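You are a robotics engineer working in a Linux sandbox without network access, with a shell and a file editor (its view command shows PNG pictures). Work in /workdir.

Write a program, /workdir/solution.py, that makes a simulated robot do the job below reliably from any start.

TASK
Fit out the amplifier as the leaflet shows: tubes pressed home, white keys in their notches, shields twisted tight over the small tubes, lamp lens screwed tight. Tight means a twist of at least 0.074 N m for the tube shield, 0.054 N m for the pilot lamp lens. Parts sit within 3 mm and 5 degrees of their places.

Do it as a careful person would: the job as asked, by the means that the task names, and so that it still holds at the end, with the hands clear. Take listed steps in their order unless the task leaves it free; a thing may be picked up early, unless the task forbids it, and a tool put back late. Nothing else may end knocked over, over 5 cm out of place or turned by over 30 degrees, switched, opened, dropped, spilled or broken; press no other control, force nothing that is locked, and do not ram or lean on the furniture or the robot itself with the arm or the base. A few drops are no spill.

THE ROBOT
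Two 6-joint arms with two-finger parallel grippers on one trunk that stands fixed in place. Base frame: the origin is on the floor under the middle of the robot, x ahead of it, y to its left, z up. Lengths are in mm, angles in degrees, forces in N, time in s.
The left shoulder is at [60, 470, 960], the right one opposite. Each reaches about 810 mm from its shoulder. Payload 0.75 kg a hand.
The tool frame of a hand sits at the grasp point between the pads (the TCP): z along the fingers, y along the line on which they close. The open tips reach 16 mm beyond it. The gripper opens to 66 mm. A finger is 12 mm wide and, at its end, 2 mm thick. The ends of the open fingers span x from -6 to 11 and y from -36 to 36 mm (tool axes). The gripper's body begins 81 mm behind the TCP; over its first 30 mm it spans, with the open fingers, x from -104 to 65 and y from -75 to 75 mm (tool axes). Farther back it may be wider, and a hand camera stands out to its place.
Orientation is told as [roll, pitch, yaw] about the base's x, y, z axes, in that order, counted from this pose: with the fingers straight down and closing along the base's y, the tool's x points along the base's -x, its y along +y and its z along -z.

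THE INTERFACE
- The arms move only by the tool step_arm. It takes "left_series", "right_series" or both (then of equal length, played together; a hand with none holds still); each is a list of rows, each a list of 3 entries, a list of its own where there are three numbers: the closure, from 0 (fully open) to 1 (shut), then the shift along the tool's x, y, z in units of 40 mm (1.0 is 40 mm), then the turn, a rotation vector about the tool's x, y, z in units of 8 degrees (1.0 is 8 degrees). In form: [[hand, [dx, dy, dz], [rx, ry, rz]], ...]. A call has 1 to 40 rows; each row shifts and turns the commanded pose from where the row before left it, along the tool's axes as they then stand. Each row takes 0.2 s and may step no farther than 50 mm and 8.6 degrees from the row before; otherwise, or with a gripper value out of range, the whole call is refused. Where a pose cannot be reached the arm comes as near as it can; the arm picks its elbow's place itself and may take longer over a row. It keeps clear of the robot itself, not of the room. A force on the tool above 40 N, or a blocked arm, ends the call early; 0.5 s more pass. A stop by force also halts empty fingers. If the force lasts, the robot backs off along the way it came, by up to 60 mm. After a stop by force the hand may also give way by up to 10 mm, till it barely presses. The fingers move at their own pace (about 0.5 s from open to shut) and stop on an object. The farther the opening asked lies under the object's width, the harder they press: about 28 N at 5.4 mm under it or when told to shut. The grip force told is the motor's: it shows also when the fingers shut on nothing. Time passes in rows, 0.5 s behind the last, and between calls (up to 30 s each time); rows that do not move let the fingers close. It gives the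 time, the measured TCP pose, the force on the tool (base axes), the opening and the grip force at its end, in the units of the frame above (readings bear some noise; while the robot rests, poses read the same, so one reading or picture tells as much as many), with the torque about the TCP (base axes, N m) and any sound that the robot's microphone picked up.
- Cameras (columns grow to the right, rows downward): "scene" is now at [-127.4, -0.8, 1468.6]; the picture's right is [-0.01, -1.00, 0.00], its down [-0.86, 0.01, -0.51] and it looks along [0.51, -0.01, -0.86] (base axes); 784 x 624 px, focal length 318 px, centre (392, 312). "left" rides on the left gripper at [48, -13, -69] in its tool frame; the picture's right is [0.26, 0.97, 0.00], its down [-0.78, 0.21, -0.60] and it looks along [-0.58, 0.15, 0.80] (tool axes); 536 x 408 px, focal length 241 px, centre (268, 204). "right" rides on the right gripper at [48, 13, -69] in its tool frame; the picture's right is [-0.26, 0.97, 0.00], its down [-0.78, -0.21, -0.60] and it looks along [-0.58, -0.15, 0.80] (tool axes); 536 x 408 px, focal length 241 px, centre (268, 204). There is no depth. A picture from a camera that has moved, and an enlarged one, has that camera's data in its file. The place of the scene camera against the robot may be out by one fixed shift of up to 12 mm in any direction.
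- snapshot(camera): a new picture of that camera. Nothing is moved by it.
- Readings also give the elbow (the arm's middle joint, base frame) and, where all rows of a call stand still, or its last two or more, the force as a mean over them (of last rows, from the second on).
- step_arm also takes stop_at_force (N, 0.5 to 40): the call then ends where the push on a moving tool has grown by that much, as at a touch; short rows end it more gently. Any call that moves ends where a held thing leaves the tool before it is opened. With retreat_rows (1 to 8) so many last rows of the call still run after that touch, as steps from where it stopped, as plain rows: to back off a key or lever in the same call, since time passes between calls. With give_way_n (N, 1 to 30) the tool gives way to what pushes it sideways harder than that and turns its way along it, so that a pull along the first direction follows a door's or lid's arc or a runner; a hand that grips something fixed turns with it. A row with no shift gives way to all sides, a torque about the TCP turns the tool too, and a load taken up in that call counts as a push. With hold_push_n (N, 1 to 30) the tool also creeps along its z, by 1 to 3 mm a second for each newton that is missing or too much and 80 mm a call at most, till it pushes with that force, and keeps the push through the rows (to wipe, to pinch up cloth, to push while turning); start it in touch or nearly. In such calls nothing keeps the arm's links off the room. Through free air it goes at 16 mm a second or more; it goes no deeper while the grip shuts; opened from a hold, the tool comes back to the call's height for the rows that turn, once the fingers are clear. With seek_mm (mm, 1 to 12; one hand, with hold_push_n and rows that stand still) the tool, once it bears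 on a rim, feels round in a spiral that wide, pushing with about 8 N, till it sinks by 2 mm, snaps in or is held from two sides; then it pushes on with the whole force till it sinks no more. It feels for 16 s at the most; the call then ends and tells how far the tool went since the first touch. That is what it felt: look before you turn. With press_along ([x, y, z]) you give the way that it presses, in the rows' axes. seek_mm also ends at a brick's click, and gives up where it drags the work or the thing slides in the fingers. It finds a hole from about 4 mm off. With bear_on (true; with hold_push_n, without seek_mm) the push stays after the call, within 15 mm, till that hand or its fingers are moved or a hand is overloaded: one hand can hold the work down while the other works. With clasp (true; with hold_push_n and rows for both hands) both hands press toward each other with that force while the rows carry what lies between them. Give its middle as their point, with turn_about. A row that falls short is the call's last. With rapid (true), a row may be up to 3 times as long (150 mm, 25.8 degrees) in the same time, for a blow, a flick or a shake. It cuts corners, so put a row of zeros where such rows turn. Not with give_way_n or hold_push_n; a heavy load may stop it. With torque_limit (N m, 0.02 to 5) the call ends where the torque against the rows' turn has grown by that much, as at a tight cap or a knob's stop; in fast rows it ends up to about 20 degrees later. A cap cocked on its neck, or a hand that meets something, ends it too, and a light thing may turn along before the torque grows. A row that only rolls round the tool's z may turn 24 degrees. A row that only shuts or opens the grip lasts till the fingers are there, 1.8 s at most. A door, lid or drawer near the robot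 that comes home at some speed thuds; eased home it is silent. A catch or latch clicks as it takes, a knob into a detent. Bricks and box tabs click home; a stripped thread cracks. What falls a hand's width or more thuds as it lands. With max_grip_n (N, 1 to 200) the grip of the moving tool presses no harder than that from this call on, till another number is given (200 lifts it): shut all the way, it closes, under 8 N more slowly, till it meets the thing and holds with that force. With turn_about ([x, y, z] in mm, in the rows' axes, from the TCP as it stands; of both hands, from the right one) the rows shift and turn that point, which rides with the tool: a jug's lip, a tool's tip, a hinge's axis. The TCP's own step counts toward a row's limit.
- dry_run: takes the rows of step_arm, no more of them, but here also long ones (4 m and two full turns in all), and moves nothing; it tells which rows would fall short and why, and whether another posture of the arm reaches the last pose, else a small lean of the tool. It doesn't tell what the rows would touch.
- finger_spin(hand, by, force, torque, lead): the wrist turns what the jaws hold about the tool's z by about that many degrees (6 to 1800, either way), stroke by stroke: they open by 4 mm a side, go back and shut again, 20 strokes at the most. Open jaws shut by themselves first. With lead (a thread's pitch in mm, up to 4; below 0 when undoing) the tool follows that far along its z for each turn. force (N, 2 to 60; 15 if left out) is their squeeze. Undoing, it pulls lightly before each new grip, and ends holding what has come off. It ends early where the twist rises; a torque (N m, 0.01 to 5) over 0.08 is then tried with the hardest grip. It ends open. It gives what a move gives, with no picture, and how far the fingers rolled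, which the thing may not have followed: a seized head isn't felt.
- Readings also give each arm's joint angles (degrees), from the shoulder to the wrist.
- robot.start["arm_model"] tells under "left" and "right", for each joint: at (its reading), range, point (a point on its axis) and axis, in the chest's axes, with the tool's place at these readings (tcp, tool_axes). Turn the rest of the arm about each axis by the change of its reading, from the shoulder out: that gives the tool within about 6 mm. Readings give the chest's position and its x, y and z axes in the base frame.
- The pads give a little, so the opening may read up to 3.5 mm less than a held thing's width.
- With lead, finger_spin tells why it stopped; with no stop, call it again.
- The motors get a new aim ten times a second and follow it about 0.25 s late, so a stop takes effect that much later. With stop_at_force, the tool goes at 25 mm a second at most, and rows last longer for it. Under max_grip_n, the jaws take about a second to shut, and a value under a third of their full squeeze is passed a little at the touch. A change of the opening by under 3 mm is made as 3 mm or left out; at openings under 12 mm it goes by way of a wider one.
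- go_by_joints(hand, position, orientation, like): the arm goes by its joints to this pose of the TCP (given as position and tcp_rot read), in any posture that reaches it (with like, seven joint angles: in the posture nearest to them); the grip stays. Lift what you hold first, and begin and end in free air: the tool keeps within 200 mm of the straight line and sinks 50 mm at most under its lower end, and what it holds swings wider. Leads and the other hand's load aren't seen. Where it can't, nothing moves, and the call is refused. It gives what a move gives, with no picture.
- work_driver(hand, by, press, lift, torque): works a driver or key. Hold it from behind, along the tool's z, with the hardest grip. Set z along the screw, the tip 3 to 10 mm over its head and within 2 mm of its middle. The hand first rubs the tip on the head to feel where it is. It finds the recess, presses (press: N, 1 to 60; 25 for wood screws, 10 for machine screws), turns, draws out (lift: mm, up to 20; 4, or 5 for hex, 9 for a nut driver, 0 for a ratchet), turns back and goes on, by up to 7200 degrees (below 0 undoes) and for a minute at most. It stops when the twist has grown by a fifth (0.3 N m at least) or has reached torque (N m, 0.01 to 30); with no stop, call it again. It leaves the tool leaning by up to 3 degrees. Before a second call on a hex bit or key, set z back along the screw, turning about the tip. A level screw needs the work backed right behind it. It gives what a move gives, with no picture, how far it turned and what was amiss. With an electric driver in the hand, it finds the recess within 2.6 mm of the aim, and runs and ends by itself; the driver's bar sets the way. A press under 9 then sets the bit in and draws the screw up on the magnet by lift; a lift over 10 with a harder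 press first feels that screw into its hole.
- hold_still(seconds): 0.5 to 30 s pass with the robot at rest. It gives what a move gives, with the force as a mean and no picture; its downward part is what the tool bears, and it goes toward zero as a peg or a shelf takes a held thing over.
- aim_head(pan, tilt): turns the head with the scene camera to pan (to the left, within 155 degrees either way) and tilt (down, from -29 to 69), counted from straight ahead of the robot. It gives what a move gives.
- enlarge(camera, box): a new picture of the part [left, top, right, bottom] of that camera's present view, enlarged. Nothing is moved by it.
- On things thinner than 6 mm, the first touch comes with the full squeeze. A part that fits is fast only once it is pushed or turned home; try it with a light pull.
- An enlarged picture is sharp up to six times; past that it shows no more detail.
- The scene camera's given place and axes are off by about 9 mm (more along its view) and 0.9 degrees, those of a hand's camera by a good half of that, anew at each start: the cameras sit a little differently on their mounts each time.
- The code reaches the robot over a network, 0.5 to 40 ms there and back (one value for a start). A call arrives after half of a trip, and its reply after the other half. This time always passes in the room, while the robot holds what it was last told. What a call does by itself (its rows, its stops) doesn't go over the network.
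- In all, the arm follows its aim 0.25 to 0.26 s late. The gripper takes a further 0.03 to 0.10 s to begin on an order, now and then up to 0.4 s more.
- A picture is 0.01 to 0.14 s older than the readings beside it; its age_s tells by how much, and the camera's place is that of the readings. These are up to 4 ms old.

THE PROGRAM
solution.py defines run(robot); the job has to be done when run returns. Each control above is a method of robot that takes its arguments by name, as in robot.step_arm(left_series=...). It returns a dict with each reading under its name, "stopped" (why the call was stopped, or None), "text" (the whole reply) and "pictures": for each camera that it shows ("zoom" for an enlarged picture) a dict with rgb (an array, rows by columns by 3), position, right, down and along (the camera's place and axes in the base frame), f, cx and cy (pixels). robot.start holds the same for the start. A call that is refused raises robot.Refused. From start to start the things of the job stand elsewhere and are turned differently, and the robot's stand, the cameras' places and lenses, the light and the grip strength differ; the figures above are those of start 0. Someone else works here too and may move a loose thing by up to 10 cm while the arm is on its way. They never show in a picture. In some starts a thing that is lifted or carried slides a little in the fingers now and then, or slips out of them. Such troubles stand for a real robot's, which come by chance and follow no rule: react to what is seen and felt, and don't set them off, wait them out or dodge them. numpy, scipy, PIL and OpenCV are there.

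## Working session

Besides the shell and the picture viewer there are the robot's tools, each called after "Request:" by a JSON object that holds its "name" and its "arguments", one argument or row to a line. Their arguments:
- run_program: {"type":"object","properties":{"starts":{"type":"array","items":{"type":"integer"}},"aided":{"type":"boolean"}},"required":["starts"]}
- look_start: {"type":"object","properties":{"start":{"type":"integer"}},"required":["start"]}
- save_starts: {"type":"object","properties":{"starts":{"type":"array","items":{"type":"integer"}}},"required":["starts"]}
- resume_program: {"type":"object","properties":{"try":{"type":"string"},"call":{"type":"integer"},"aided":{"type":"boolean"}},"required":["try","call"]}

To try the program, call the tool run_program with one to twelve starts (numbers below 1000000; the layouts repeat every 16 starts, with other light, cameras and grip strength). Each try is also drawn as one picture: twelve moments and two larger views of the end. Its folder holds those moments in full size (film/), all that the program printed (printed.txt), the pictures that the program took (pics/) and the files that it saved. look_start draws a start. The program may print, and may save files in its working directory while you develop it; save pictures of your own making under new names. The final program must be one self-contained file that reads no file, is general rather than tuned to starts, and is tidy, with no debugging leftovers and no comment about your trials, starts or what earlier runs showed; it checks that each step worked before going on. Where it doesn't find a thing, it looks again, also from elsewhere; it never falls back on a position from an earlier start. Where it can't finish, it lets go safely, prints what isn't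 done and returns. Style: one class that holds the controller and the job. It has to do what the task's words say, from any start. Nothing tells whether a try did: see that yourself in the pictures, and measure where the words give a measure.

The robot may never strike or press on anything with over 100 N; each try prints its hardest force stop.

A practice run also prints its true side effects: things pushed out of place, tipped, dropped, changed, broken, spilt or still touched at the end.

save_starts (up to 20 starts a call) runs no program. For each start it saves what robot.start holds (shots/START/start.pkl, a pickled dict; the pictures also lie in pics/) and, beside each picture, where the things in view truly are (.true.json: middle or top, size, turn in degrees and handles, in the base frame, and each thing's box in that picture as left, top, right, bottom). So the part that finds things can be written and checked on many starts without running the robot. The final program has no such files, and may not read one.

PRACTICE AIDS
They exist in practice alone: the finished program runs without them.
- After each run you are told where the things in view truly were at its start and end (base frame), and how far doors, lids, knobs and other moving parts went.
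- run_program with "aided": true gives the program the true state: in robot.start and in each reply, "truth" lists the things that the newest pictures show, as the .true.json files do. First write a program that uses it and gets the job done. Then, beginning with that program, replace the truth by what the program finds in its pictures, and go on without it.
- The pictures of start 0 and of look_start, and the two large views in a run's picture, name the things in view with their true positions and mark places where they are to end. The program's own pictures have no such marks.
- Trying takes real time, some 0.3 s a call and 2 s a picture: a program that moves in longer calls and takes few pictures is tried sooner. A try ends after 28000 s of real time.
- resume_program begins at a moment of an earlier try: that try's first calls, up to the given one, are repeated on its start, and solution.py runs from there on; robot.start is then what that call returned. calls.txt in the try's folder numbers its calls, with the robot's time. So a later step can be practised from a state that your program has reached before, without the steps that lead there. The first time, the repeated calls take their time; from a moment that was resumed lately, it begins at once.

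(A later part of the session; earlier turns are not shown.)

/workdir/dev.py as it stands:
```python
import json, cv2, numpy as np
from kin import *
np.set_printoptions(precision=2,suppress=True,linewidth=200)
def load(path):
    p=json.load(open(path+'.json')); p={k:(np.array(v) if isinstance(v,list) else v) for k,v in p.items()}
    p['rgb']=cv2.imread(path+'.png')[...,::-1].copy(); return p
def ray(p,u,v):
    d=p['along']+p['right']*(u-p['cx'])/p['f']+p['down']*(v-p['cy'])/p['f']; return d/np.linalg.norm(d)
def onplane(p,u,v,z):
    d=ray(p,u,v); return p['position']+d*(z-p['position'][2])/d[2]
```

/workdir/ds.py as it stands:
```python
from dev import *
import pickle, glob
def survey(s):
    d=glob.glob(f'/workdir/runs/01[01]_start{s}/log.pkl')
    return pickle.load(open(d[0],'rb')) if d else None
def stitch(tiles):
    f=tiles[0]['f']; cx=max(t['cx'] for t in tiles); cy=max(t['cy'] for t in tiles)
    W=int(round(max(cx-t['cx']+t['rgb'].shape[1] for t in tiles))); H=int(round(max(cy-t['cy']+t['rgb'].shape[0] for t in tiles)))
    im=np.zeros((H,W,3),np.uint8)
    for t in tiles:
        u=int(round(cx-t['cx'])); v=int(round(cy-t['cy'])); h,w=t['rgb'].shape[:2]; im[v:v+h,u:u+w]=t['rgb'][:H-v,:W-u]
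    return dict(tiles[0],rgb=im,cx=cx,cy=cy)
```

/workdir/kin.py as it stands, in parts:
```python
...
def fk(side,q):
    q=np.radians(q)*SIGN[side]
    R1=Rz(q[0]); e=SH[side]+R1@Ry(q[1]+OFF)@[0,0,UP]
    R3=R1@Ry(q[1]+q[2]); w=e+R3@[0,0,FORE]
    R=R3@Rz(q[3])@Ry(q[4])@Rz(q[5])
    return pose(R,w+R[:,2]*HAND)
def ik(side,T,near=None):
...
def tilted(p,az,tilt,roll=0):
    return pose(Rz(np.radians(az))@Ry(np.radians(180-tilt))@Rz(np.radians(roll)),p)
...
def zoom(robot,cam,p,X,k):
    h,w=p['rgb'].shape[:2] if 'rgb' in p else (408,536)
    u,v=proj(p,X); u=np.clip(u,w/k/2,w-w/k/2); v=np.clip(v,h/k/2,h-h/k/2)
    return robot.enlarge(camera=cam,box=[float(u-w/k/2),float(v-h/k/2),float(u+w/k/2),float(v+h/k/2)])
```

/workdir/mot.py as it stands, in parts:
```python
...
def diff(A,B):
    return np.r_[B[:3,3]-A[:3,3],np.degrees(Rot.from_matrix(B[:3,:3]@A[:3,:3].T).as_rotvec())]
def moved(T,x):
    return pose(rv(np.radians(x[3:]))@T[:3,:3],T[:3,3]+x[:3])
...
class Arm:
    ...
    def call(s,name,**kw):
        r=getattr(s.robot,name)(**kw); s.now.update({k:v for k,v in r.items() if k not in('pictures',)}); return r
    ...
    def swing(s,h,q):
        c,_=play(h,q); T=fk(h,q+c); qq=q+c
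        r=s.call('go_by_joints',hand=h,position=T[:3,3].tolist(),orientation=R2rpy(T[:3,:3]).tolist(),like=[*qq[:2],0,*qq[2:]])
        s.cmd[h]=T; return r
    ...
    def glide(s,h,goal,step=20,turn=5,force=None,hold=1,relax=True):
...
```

View /workdir/tmp/m.png

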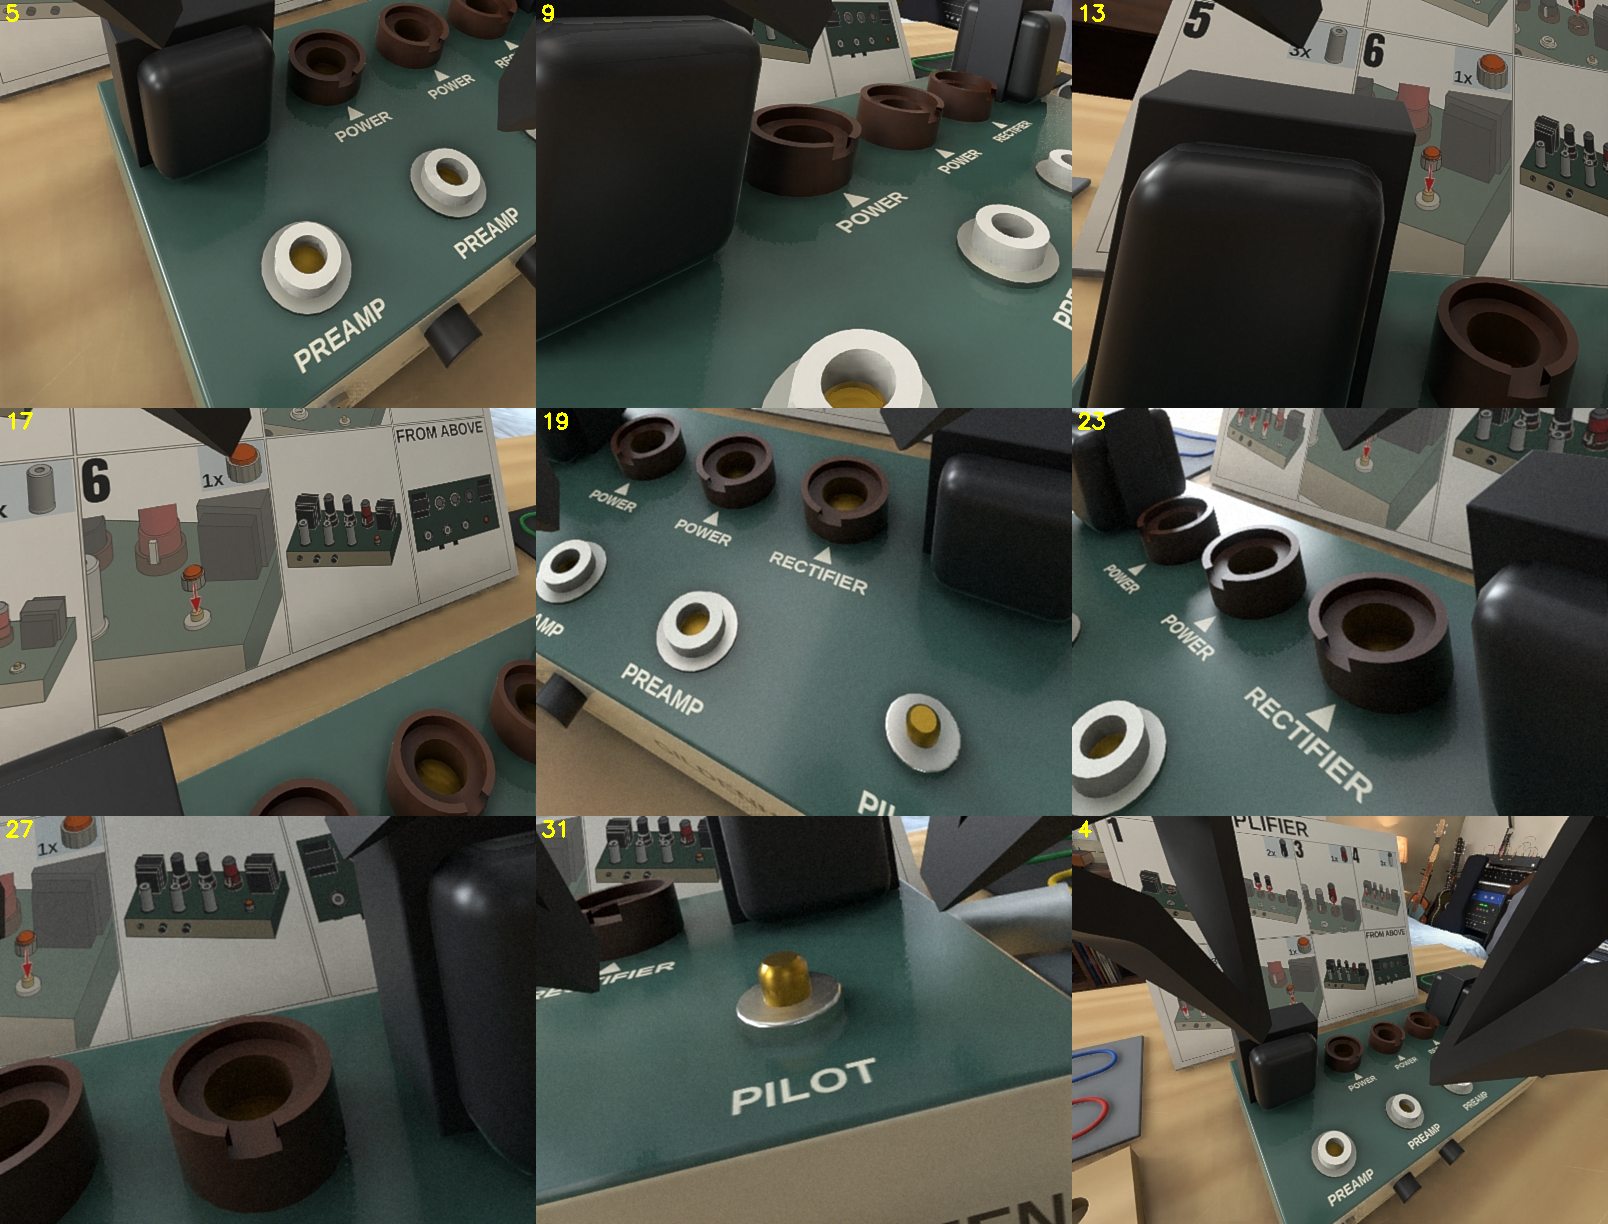

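```bash
cd /workdir && cat ba.py
```

```text
from dev import *
import pickle, itertools
from scipy.optimize import least_squares
from scipy.ndimage import map_coordinates, gaussian_filter
log=pickle.load(open('runs/007_start0/log.pkl','rb'))
P0=dict(H=45,dx=80,px=-45,py1=115,py2=45,py3=-25,ly=-112,lx=-45,ox=36,oy1=58,oy2=0,oy3=-58,fr=16,fh=1.5,br=11.2,bh=10,bi=6.3,orr=19.5,oh=18,oi=16.5,lr=11,lh=2,tx0=2,tx1=10,tw=4.3)
names=list(P0)
def circ(c,r,cam,which,n=36):
    a=np.arange(n)*2*np.pi/n; d=np.stack([np.cos(a),np.sin(a),0*a],1); X=np.array(c)+r*d
    t=np.stack([-np.sin(a),np.cos(a),0*a],1)
    v=cam-X; s=(d*v).sum(1)/np.linalg.norm(v[:,:2],axis=1)
    m={'all':s>-9,'near':s>0.3,'far':s<-0.1,'side':np.abs(s)<0.45}[which]
    return X,t,m
def line(a,b,n):
    a=np.array(a,float);b=np.array(b,float); s=(np.arange(n)+.5)/n
    return a+s[:,None]*(b-a),np.tile((b-a)/np.linalg.norm(b-a),(n,1)),np.ones(n,bool)
def model(P,cam):
    L=[line((-P['dx'],-160,0),(-P['dx'],160,0),60),line((-P['dx'],-160,0),(0,-160,0),15),line((-P['dx'],160,0),(0,160,0),15),line((P['dx'],-90,0),(P['dx'],90,0),30)]
    l=line((-P['dx'],-160,-P['H']),(-P['dx'],160,-P['H']),30); L.append((l[0],l[1],l[2]&(cam[0]<-120)))
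    for k in '123':
        c=(P['px'],P['py'+k])
        L+=[circ((*c,0),P['fr'],cam,'near'),circ((*c,P['fh']),P['fr'],cam,'side'),circ((*c,P['bh']),P['br'],cam,'all'),circ((*c,P['bh']),P['bi'],cam,'all')]
        c=(P['ox'],P['oy'+k])
        L+=[circ((*c,0),P['orr'],cam,'near'),circ((*c,P['oh']),P['orr'],cam,'all'),circ((*c,P['oh']),P['oi'],cam,'far')]
        y=c[1]; A=(P['tx1'],y,0);B=(P['tx0'],y+P['tw'],0);C=(P['tx0'],y-P['tw'],0)
        L+=[line(A,B,4),line(B,C,4),line(C,A,4)]
    L+=[circ((P['lx'],P['ly'],0),P['lr'],cam,'near'),circ((P['lx'],P['ly'],P['lh']),P['lr'],cam,'far')]
    return [np.concatenate(x) for x in zip(*L)]
class V:
    def __init__(s,p):
        s.p=p; s.R=np.stack([p['right'],p['down'],p['along']],1); U,_,W=np.linalg.svd(s.R); s.R=U@W
        s.t=p['position']-np.array([526,-65,785.]); s.R0=s.R.copy(); s.t0=s.t.copy()
        s.im=cv2.GaussianBlur(p['rgb'].astype(np.float32),(0,0),0.7); s.k=1.;s.d=0.
    def pr(s,X,R=None,t=None,k=None,d=None):
        R=s.R if R is None else R; t=s.t if t is None else t; k=s.k if k is None else k; d=s.d if d is None else d
        Y=(X-t)@R; u=Y[:,:2]/np.maximum(Y[:,2:],5); u=u*(1+d*np.minimum((u*u).sum(1,keepdims=True),3))
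        return u*s.p['f']*k+[s.p['cx']-.5,s.p['cy']-.5]
def samp(im,uv):
    return cv2.remap(im,uv[...,0].astype(np.float32),uv[...,1].astype(np.float32),cv2.INTER_LINEAR,borderMode=cv2.BORDER_REPLICATE)
def find(v,X,T,m,reach):
    u=v.pr(X); t=v.pr(X+T*.1)-u; t/=np.linalg.norm(t,axis=1,keepdims=True)+1e-9; n=t[:,::-1]*[1,-1]
    h,w=v.im.shape[:2]; m=m&(u[:,0]>3)&(u[:,0]<w-4)&(u[:,1]>3)&(u[:,1]<h-4)
    o=np.arange(-reach-1,reach+1.01,.5)
    pr=sum(samp(v.im,u[:,None]+o[None,:,None]*n[:,None]+t[:,None]*k) for k in(-1,0,1))/3
    g=np.linalg.norm(pr[:,2:]-pr[:,:-2],axis=2); o=o[1:-1]
    i=np.argmax(g*np.exp(-.5*(o/reach)**2),1); ok=m&(i>0)&(i<len(o)-1); i=np.clip(i,1,len(o)-2); r=np.arange(len(i))
    a,b,c=g[r,i-1],g[r,i],g[r,i+1]; d=o[i]+.5*np.clip(.5*(a-c)/(a-2*b+c-1e-9),-1,1)
    ok&=b>5
    return u+n*d[:,None],n,ok
def coarse(v):
    im=v.im; g=((im[...,1]-im[...,0])/(im[...,1]+im[...,0]+10)>.1)&(im[...,1]>im[...,2]*.97)
    wh=(im.min(2)>110)&(im.max(2)-im.min(2)<45); br=(im[...,0]>im[...,1]*1.3)&(im[...,0]<130)
    F=np.stack([g,wh,br],-1).astype(np.float32); F=cv2.GaussianBlur(F,(0,0),v.p['f']/150)
    P=P0; pts=[];W=[]
    for x in np.arange(-100,100,5.):
        for y in np.arange(-180,181,5.):
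            if x>0 and abs(y)>85: continue
            ins=abs(x)<80 and abs(y)<160
            if min(np.hypot(x-P['px'],y-P['py'+k]) for k in '123')<16: pts.append((x,y,3));W.append((-2,3,0))
            elif min(np.hypot(x-P['ox'],y-P['oy'+k]) for k in '123')<19: pts.append((x,y,9));W.append((-2,0,2))
            else: pts.append((x,y,0));W.append((1,0,0) if ins else (-1,0,0))
    pts=np.array(pts);W=np.array(W,float)
    def sc(x):
        u=v.pr(pts,v.R0@rv(np.radians(x[:3])),v.t0+x[3:]); h,w=F.shape[:2]; ok=(u[:,0]>0)&(u[:,0]<w)&(u[:,1]>0)&(u[:,1]<h)
        return (samp(F,u[:,None])[:,0]*W).sum(1)@ok
    best=max((np.array([a,b,c,0,0,0.]) for a,b,c in itertools.product(np.arange(-8,9,2.),repeat=3)),key=sc) if v.p['f']<300 else np.zeros(6)
    for st in (1,.5,.25,.12):
        for it in range(40):
            C=[best]+[best+np.random.randn(6)*st*np.array([1,1,1,5,5,5])*(1 if v.p['f']<300 else [.3,.3,.3,2,2,2]) for _ in range(10)]; best=max(C,key=sc)
    v.R=v.R0@rv(np.radians(best[:3])); v.t=v.t0+best[3:]
def refine(v,P,reaches):
    for reach in reaches:
        X,T,m=model(P,v.t); e,n,ok=find(v,X,T,m,reach)
        f=lambda x:((v.pr(X[ok],v.R@rv(x[:3]/200),v.t+x[3:])-e[ok])*n[ok]).sum(1)
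        s=least_squares(f,np.zeros(6),loss='cauchy',f_scale=reach/4); v.R=v.R@rv(s.x[:3]/200); v.t=v.t+s.x[3:]
    return np.median(np.abs(s.fun)),ok.sum()
def draw(v,P):
    X,T,m=model(P,v.t); im=cv2.resize(v.p['rgb'][...,::-1],None,fx=2,fy=2)
    for u in v.pr(X[m]): 
        if np.abs(u).max()<3000: cv2.circle(im,(int(u[0]*2+1),int(u[1]*2+1)),1,(0,0,255),-1)
    return im
if __name__=='__main__':
    np.random.seed(0)
    vs=[]
    for i in [1]+list(range(4,32)):
        v=V(log[i][1]); v.i=i
        if log[i][0].endswith('z'): v.R,v.t=vs[-1].R,vs[-1].t
        else: coarse(v)
        q=refine(v,P0,[8,6,4,3,3] if v.p['f']>300 else [5,4,3,2,2]); vs.append(v)
        print(i,q,np.degrees(Rot.from_matrix(v.R@v.R0.T).as_rotvec()),v.t-v.t0)
    pickle.dump(vs,open('tmp/vs.pkl','wb'))
    cv2.imwrite('tmp/m.png',np.hstack([cv2.resize(draw(vs[0],P0),(1025,816)),draw(vs[2],P0)]))
```

```bash
cd /workdir && cat > solution.py <<'EOF'
import numpy as np, sys, pickle
sys.path.insert(0,'/workdir')
from mot import *
np.set_printoptions(precision=2,suppress=True,linewidth=200)
LO=np.array([-170,-100,28,-170,-100,-170]); HI=np.array([170,66,172,170,120,170])
def run(robot):
    a=Arm(robot); rng=np.random.default_rng(1); log=[]
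    def keep(tag,r):
        p=list(r['pictures'].values())[0]
        log.append((tag,p,{k:v for k,v in a.now.items() if k not in('pictures','truth')},r.get('truth'))); return p
    park={h:ik(h,tilted([300,s*720,1020],0,0)) for h,s in (('left',1),('right',-1))}
    for h in park: a.swing(h,park[h])
    a.call('aim_head',pan=0,tilt=49); a.call('hold_still',seconds=.5)
    sc=keep('scene',robot.snapshot(camera='scene'))
    ch=np.array([t['centre'] for t in log[0][3] if 'chassis' in t['name']][0]); top=np.array([ch[0]+6,ch[1],787.5])
    keep('chassis',zoom(robot,'scene',sc,ch,5))
    for h in park:
        n=0; poses=[]
        while len(poses)<16:
            s=np.array([[-44,115],[-44,45],[-44,-25],[31,58],[31,0],[31,-58],[-44,-110]])[rng.integers(7)]
            up=len(poses)<11; tl=rng.uniform(30,60) if up else rng.uniform(0,25)
            P=top+[*s,rng.uniform(115,130) if s[0]>0 else rng.uniform(85,115)]
            T=tilted(P,rng.uniform(-100,100),tl,180 if up else 0)
            q=ik(h,T)
            if q is None or (q<LO).any() or (q>HI).any() or abs(q[4])<12: continue
            poses.append(q)
        poses.sort(key=lambda q:(np.sign(q[3])*(abs(q[5])>80),q[5]))
        for q in poses:
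            T=fk(h,q); U=moved(T,np.array([0,0,70,0,0,0.])); qu=ik(h,U,q)
            if qu is None or qu[2]<20: continue
            try: a.swing(h,qu)
            except robot.Refused as e: print('refused',q); continue
            a.glide(h,T); print(q,diff(T,a.T(h)))
            pic=keep(h,robot.snapshot(camera=h)); keep(h+'z',robot.enlarge(camera=h,box=[134,60,402,264]))
            a.glide(h,U)
        a.swing(h,park[h])
    pickle.dump(log,open('log.pkl','wb'))
EOF
```

```text
(no output)
```

Request:
{"name": "run_program", "arguments": {
  "starts": [28,17],
  "aided": true
}}

```text
start 28: the program ran to its end; ended at 161 s after 153 calls; force stops 0; side effects: none; picture: runs/013_start28/film.png
truly, at the start (base frame, mm): amplifier chassis middle [530.0, -10.0, 801.0], turned -92.0 degrees; power tube middle [465.0, 422.0, 755.0], turned -90.0 degrees; power tube middle [529.0, 303.0, 793.0], turned -143.0 degrees; rectifier tube middle [530.0, 231.0, 787.0], turned -63.0 degrees; small glass tube middle [468.0, 370.0, 779.0], turned -88.0 degrees; small glass tube middle [470.0, 300.0, 779.0], turned -88.0 degrees; small glass tube middle [472.0, 230.0, 779.0], turned -88.0 degrees; tube shield middle [439.0, -310.0, 763.0], turned 60.0 degrees; tube shield middle [515.0, -384.0, 763.0], turned 73.0 degrees; tube shield middle [495.0, -269.0, 763.0], turned -170.0 degrees; pilot lamp lens middle [431.0, -239.0, 749.0], turned -132.0 degrees; tube holder middle [502.0, 301.0, 749.0], turned -88.0 degrees; shield board middle [496.0, -324.0, 744.0], turned -102.0 degrees
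truly, at the end (base frame, mm): amplifier chassis middle [530.0, -10.0, 801.0], turned -92.0 degrees; power tube middle [465.0, 422.0, 755.0], turned -90.0 degrees; power tube middle [529.0, 303.0, 793.0], turned -143.0 degrees; rectifier tube middle [530.0, 231.0, 787.0], turned -63.0 degrees; small glass tube middle [468.0, 370.0, 779.0], turned -88.0 degrees; small glass tube middle [470.0, 300.0, 779.0], turned -88.0 degrees; small glass tube middle [472.0, 230.0, 779.0], turned -88.0 degrees; tube shield middle [439.0, -310.0, 763.0], turned 60.0 degrees; tube shield middle [515.0, -384.0, 763.0], turned 73.0 degrees; tube shield middle [495.0, -269.0, 763.0], turned -170.0 degrees; pilot lamp lens middle [431.0, -239.0, 749.0], turned -132.0 degrees
[  43.01   41.87   64.24  -18.71   35.59 -151.95] [-1.2  -0.9   1.57  0.09  0.01  0.03]
[  46.59   28.38   97.14  -53.54   23.09 -108.35] [ 0.8  -1.    1.98 -0.27 -0.11  0.07]
[  54.81   43.12   62.85  -37.52   57.26 -107.18] [-0.6  -0.1   0.3  -0.24  0.09  0.22]
[ 57.89  58.95  38.86 -43.12  80.56 -88.7 ] [ 0.4  -0.4   0.22 -0.04  0.24 -0.06]
[ 59.22  54.5   46.61 -49.87  76.58 -86.9 ] [-1.2  -1.3  -6.1   0.15  0.5   0.07]
[ 57.43  38.76  80.24 -69.5   43.97 -81.93] [ 1.    0.2  -0.1  -0.33  0.07  0.12]
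[40.13 37.5  66.1   0.21 63.74 -0.94] [ 0.9  -0.1   0.85 -0.02 -0.18  0.12]
[40.86 43.25 54.61 -1.92 76.66 19.22] [-0.4   0.    1.16  0.05 -0.13 -0.  ]
[47.39 44.39 55.88 -7.72 60.92 22.57] [-0.1  -0.4   0.09  0.07  0.13  0.06]
[47.26 48.52 48.74 -6.83 68.12 25.29] [ 1.    0.7   0.67 -0.11 -0.02  0.17]
[40.98 33.46 93.87 95.71 13.1  74.83] [-0.5   0.2   1.54  0.14  0.09 -0.14]
[ 33.42  40.39  70.77  46.4   30.29 118.93] [ 0.7   1.2   1.49  0.21 -0.18  0.09]
[ 42.32  53.03  47.22  30.44  54.74 124.65] [-0.3   1.2   0.99 -0.09 -0.17 -0.02]
[ 37.    53.7   43.01  31.91  47.8  132.42] [ 0.5   1.9   3.    0.1  -0.19  0.03]
[ 48.32  59.27  39.89  35.94  36.48 133.4 ] [-1.5  -0.3  -1.84  0.23 -0.12 -0.5 ]
[  42.72   26.71   91.46  -19.8    32.13 -146.51] [ 0.9   0.9   0.95 -0.06 -0.07 -0.23]
[  44.87   29.22   88.28  -27.29   38.32 -129.24] [-0.    0.3   1.03  0.21 -0.18 -0.09]
[  52.6    56.7    42.68  -45.1    38.54 -122.38] [-1.1  -0.6  -0.49  0.    0.15  0.12]
[ 62.32  55.24  54.32 -64.73  55.01 -87.07] [-1.3   0.9  -0.93 -0.07  0.36  0.15]
[ 47.    44.12  57.72 -23.34  77.65  91.22] [ 1.2   0.4   1.75  0.15  0.03 -0.2 ]
[ 39.45  47.1   50.91  -1.22  82.48 112.05] [-0.9  -2.7  -0.24  0.04  0.22 -0.17]
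[ 50.12  48.91  51.38 -32.55  85.67 -77.69] [-1.    1.5  -1.09  0.15  0.14  0.03]
[42.2  38.79 65.3  -9.64 67.61 49.43] [ 0.6  -0.5  -0.07  0.01  0.15 -0.11]
[ 42.61  41.86  58.87 -10.41  75.06  68.7 ] [-1.4   1.5   0.43  0.16  0.13 -0.11]
[ 29.58  36.64  76.69  33.15  56.56 100.52] [ 1.3  -0.7   1.03 -0.01 -0.09  0.06]
[ 41.18  33.61  87.71  44.15  18.   125.37] [-1.   -0.    0.37 -0.04 -0.14  0.22]
[ 39.28  56.66  41.87  39.93  38.62 128.22] [ 0.2  -0.9   1.03 -0.25 -0.1   0.05]
[ 42.81  50.78  56.57  36.09  17.54 138.95] [ 0.    1.1   3.3  -0.1   0.01  0.24]
[ 40.89  48.82  51.25   6.85  41.71 169.17] [-0.7  -1.3  -1.37 -0.01  0.22 -0.06]

start 17: the program ran to its end; ended at 150 s after 138 calls; force stops 0; side effects: none; picture: runs/013_start17/film.png
truly, at the start (base frame, mm): amplifier chassis middle [520.0, -65.0, 801.0], turned -90.0 degrees; power tube middle [532.0, 314.0, 793.0], turned -50.0 degrees; power tube middle [411.0, 273.0, 754.0], turned 166.0 degrees; rectifier tube middle [448.0, 124.0, 755.0], turned 80.0 degrees; small glass tube middle [581.0, 233.0, 750.0], turned -92.0 degrees; small glass tube middle [473.0, 245.0, 779.0], turned -90.0 degrees; small glass tube middle [473.0, 369.0, 750.0], turned -163.0 degrees; tube shield middle [463.0, -256.0, 759.0], turned 134.0 degrees; tube shield middle [495.0, -456.0, 759.0], turned -112.0 degrees; tube shield middle [322.0, -450.0, 754.0], turned -176.0 degrees; pilot lamp lens middle [477.0, -320.0, 758.0], turned 70.0 degrees; tube holder middle [505.0, 245.0, 749.0], turned -90.0 degrees; red patch lead middle [642.0, 280.0, 748.0]; red plug middle [621.0, 386.0, 751.0], turned 0.0 degrees; grey cable mat middle [680.0, 305.0, 742.0], turned -90.0 degrees; red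 plug middle [661.0, 386.0, 751.0], turned 0.0 degrees
truly, at the end (base frame, mm): amplifier chassis middle [520.0, -65.0, 801.0], turned -90.0 degrees; power tube middle [532.0, 314.0, 793.0], turned -50.0 degrees; power tube middle [411.0, 273.0, 754.0], turned 166.0 degrees; rectifier tube middle [448.0, 124.0, 755.0], turned 80.0 degrees; small glass tube middle [581.0, 233.0, 750.0], turned -92.0 degrees; small glass tube middle [473.0, 245.0, 779.0], turned -90.0 degrees; small glass tube middle [473.0, 369.0, 750.0], turned -163.0 degrees; tube shield middle [463.0, -256.0, 759.0], turned 134.0 degrees; tube shield middle [495.0, -456.0, 759.0], turned -112.0 degrees; tube shield middle [322.0, -450.0, 754.0], turned -176.0 degrees; pilot lamp lens middle [477.0, -320.0, 758.0], turned 70.0 degrees
[  46.07   29.04   92.36  -15.03   13.99 -161.81] [-1.3   0.9   1.25  0.01  0.23 -0.14]
[  51.92   42.9    65.88  -14.46   36.92 -156.35] [-0.9  -0.1   0.09 -0.07  0.18  0.06]
[  47.79   50.18   48.63  -20.06   44.02 -148.86] [ 0.1  -0.6   2.57 -0.05  0.08 -0.11]
[  50.36   32.83   81.22  -29.06   36.03 -132.45] [ 0.3   0.2   0.86 -0.02 -0.04 -0.01]
[  58.76   54.59   41.04  -35.22   67.89 -110.55] [ 1.1  -1.6   1.   -0.16  0.1  -0.32]
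[  52.03   33.97   86.94  -49.05   29.52 -110.02] [ 1.6   0.4   1.68 -0.31  0.22  0.23]
[  56.55   41.61   74.11  -52.79   31.06 -108.7 ] [-0.3  -0.4   1.97 -0.2   0.03  0.07]
[ 61.47  46.95  64.56 -62.79  50.36 -89.24] [-2.6  -0.5   0.7  -0.11  0.05 -0.05]
[ 41.4   49.47  45.13  10.63  77.34 -53.42] [ 0.4   0.7  -0.15  0.23 -0.01  0.02]
[51.64 50.76 44.2  -8.71 62.44 21.7 ] [-1.2  -0.1  -2.6  -0.06  0.25  0.15]
[47.2  43.29 60.04 -7.96 61.21 27.22] [ 0.    0.4  -0.19 -0.12 -0.03  0.24]
[ 36.84  52.6   46.36  34.29  48.08 127.64] [ 0.2   0.7   0.01  0.07 -0.05 -0.17]
[ 38.84  45.7   60.81  36.29  30.39 132.66] [-1.8  -0.4   1.79  0.06 -0.11 -0.07]
[  38.02   19.71  103.16  -18.06   26.37 -151.24] [-0.4   1.7   0.55  0.13 -0.09  0.08]
[  40.52   21.92  100.74  -28.14   32.   -130.88] [-0.4  -0.    1.23 -0.12  0.15  0.15]
[ 48.2   43.74  65.12 -52.44  61.59 -89.24] [-0.7   0.2   2.75  0.23  0.25  0.29]
[ 43.54  34.04  76.04 -24.38  68.77  91.51] [ 0.8   0.8  -1.25 -0.06  0.07 -0.18]
[ 45.31  47.92  55.09 -27.63  92.62 -59.68] [-0.2   1.2   0.06  0.28 -0.   -0.01]
[ 48.59  61.15  37.35 -40.24 109.79 -58.3 ] [ 0.4   0.7   1.4   0.43  0.23 -0.08]
[ 41.54  46.54  48.58   1.34  82.01 -24.87] [ 0.3   0.3  -0.79  0.08 -0.14 -0.16]
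[ 46.12  51.45  43.7    2.36  71.51 -10.09] [-1.2   0.7   2.31  0.14 -0.1   0.28]
[ 38.18  26.91 108.26 139.18  16.87  32.75] [ 0.9  -1.2   1.12 -0.15 -0.01 -0.01]
[38.16 30.02 80.77 -9.54 60.36 46.44] [ 1.4   1.    0.53  0.1   0.04 -0.09]
[24.33 30.58 87.58 35.37 55.23 92.51] [ 0.4   0.2  -0.87 -0.21 -0.18  0.11]
[ 43.34  35.76  78.15  21.4   31.07 147.32] [-2.8  -0.6   0.01 -0.05  0.03  0.11]
[ 47.85  47.58  57.84  16.67  39.   153.33] [ 0.2   0.4   1.1   0.1  -0.22 -0.02]
```

```bash
cd /workdir && python -c "
from ds import *
L=pickle.load(open('runs/013_start28/log.pkl','rb'))
ims=[cv2.putText(L[i][1]['rgb'][...,::-1].copy(),str(i),(5,20),0,0.7,(0,255,255),2) for i in (2,6,10,16,26,32,36,52,58)]
cv2.imwrite('tmp/m.png',np.vstack([np.hstack(ims[3*i:3*i+3]) for i in range(3)]))
print({k:v for k,v in L[2][1].items() if k!='rgb'})
"
```

```text
{'position': array([562.3,  62.9, 995.4]), 'right': array([-0.26, -0.95,  0.17]), 'down': array([-0.97,  0.25, -0.06]), 'along': array([ 0.01, -0.18, -0.98]), 'f': 240.9, 'cx': 268.0, 'cy': 204.0, 'age_s': 0.027}
```

View /workdir/tmp/m.png

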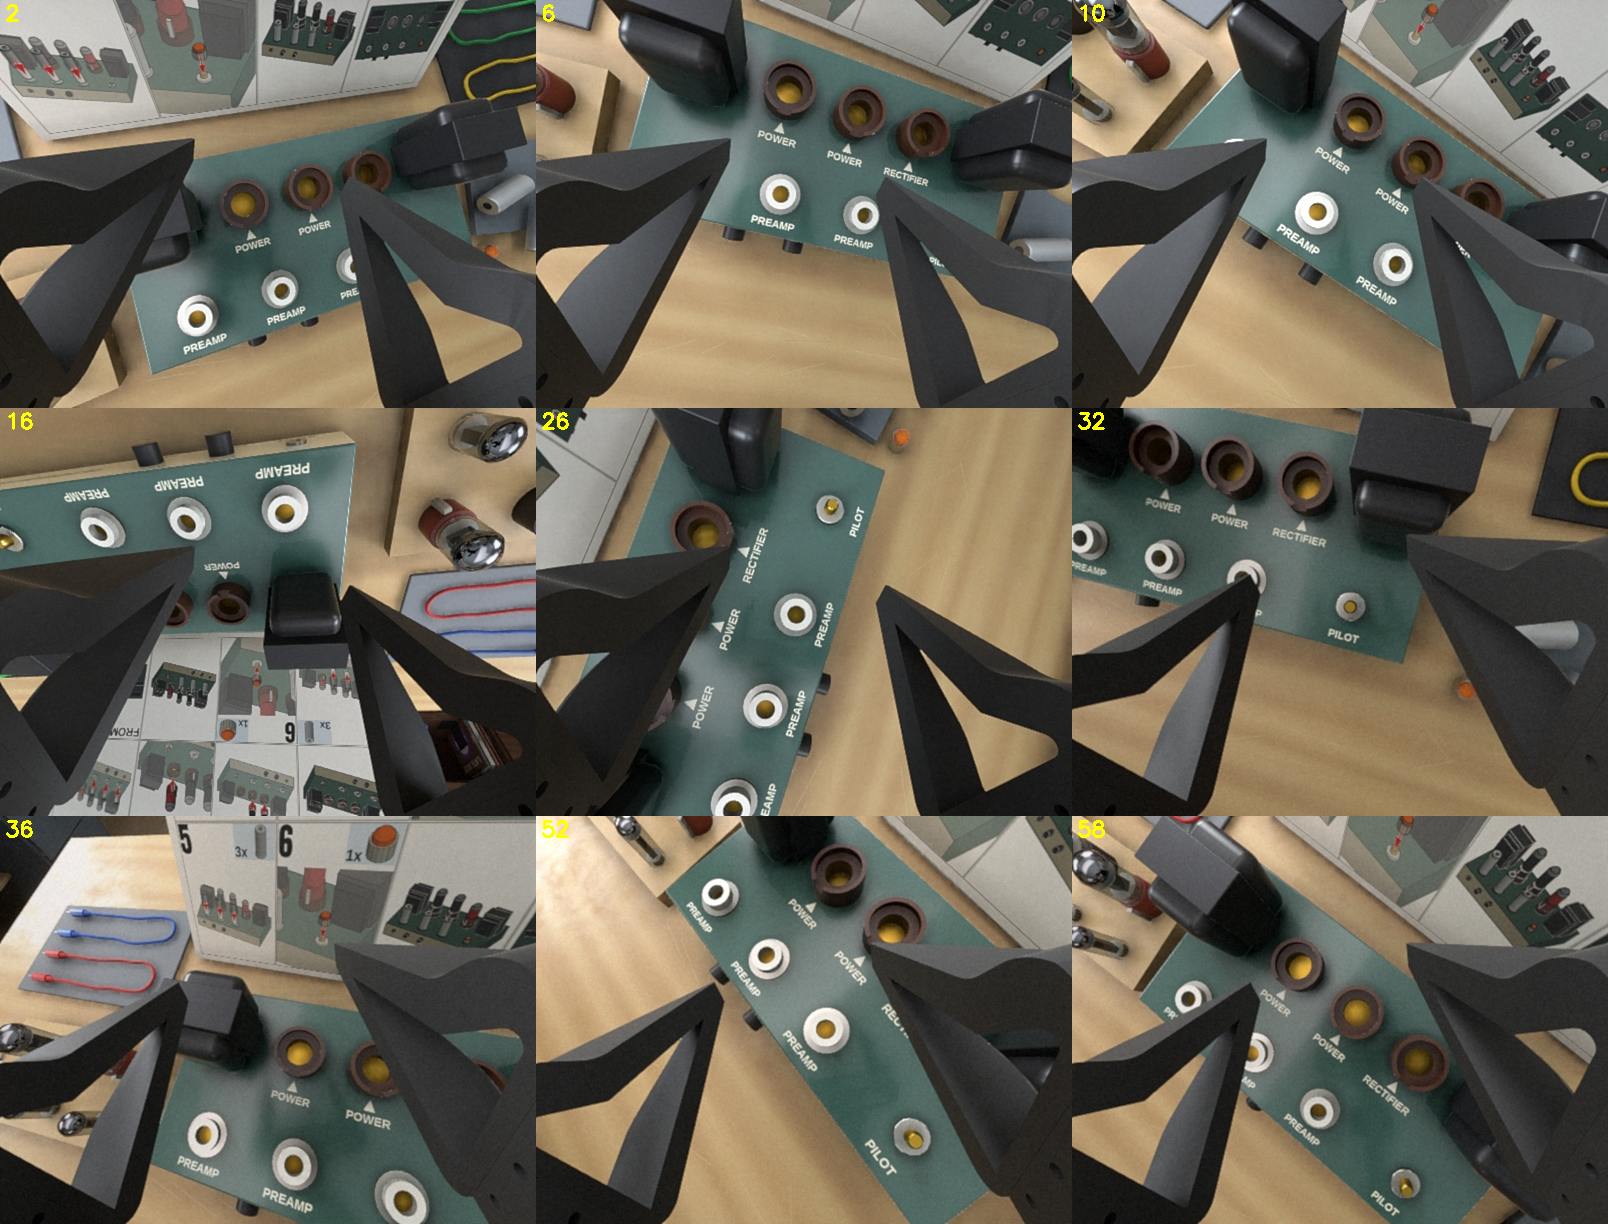

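```bash
cd /workdir && python -c "
from ds import *
L=pickle.load(open('runs/013_start28/log.pkl','rb'))
g=lambda im:(255*(im[...,::-1]/255.)**0.6).astype(np.uint8)
a=g(L[27][1]['rgb']); b=g(L[53][1]['rgb'])
c=g(load('runs/006_start0/pics/011_right')['rgb']); d=g(load('runs/006_start0/pics/013_right')['rgb'])
im=np.vstack([np.hstack([a,b]),np.hstack([c,d])])
cv2.imwrite('tmp/m.png',cv2.resize(im,None,fx=1.5,fy=1.5,interpolation=cv2.INTER_CUBIC))
print({k:v for k,v in L[27][1].items() if k!='rgb'})
"
```

```text
{'position': array([503.1, -28.5, 966.3]), 'right': array([-0.95, -0.28,  0.15]), 'down': array([-0.28,  0.96,  0.  ]), 'along': array([-0.15, -0.04, -0.99]), 'f': 481.8, 'cx': 268.0, 'cy': 288.0, 'age_s': 0.046}
```

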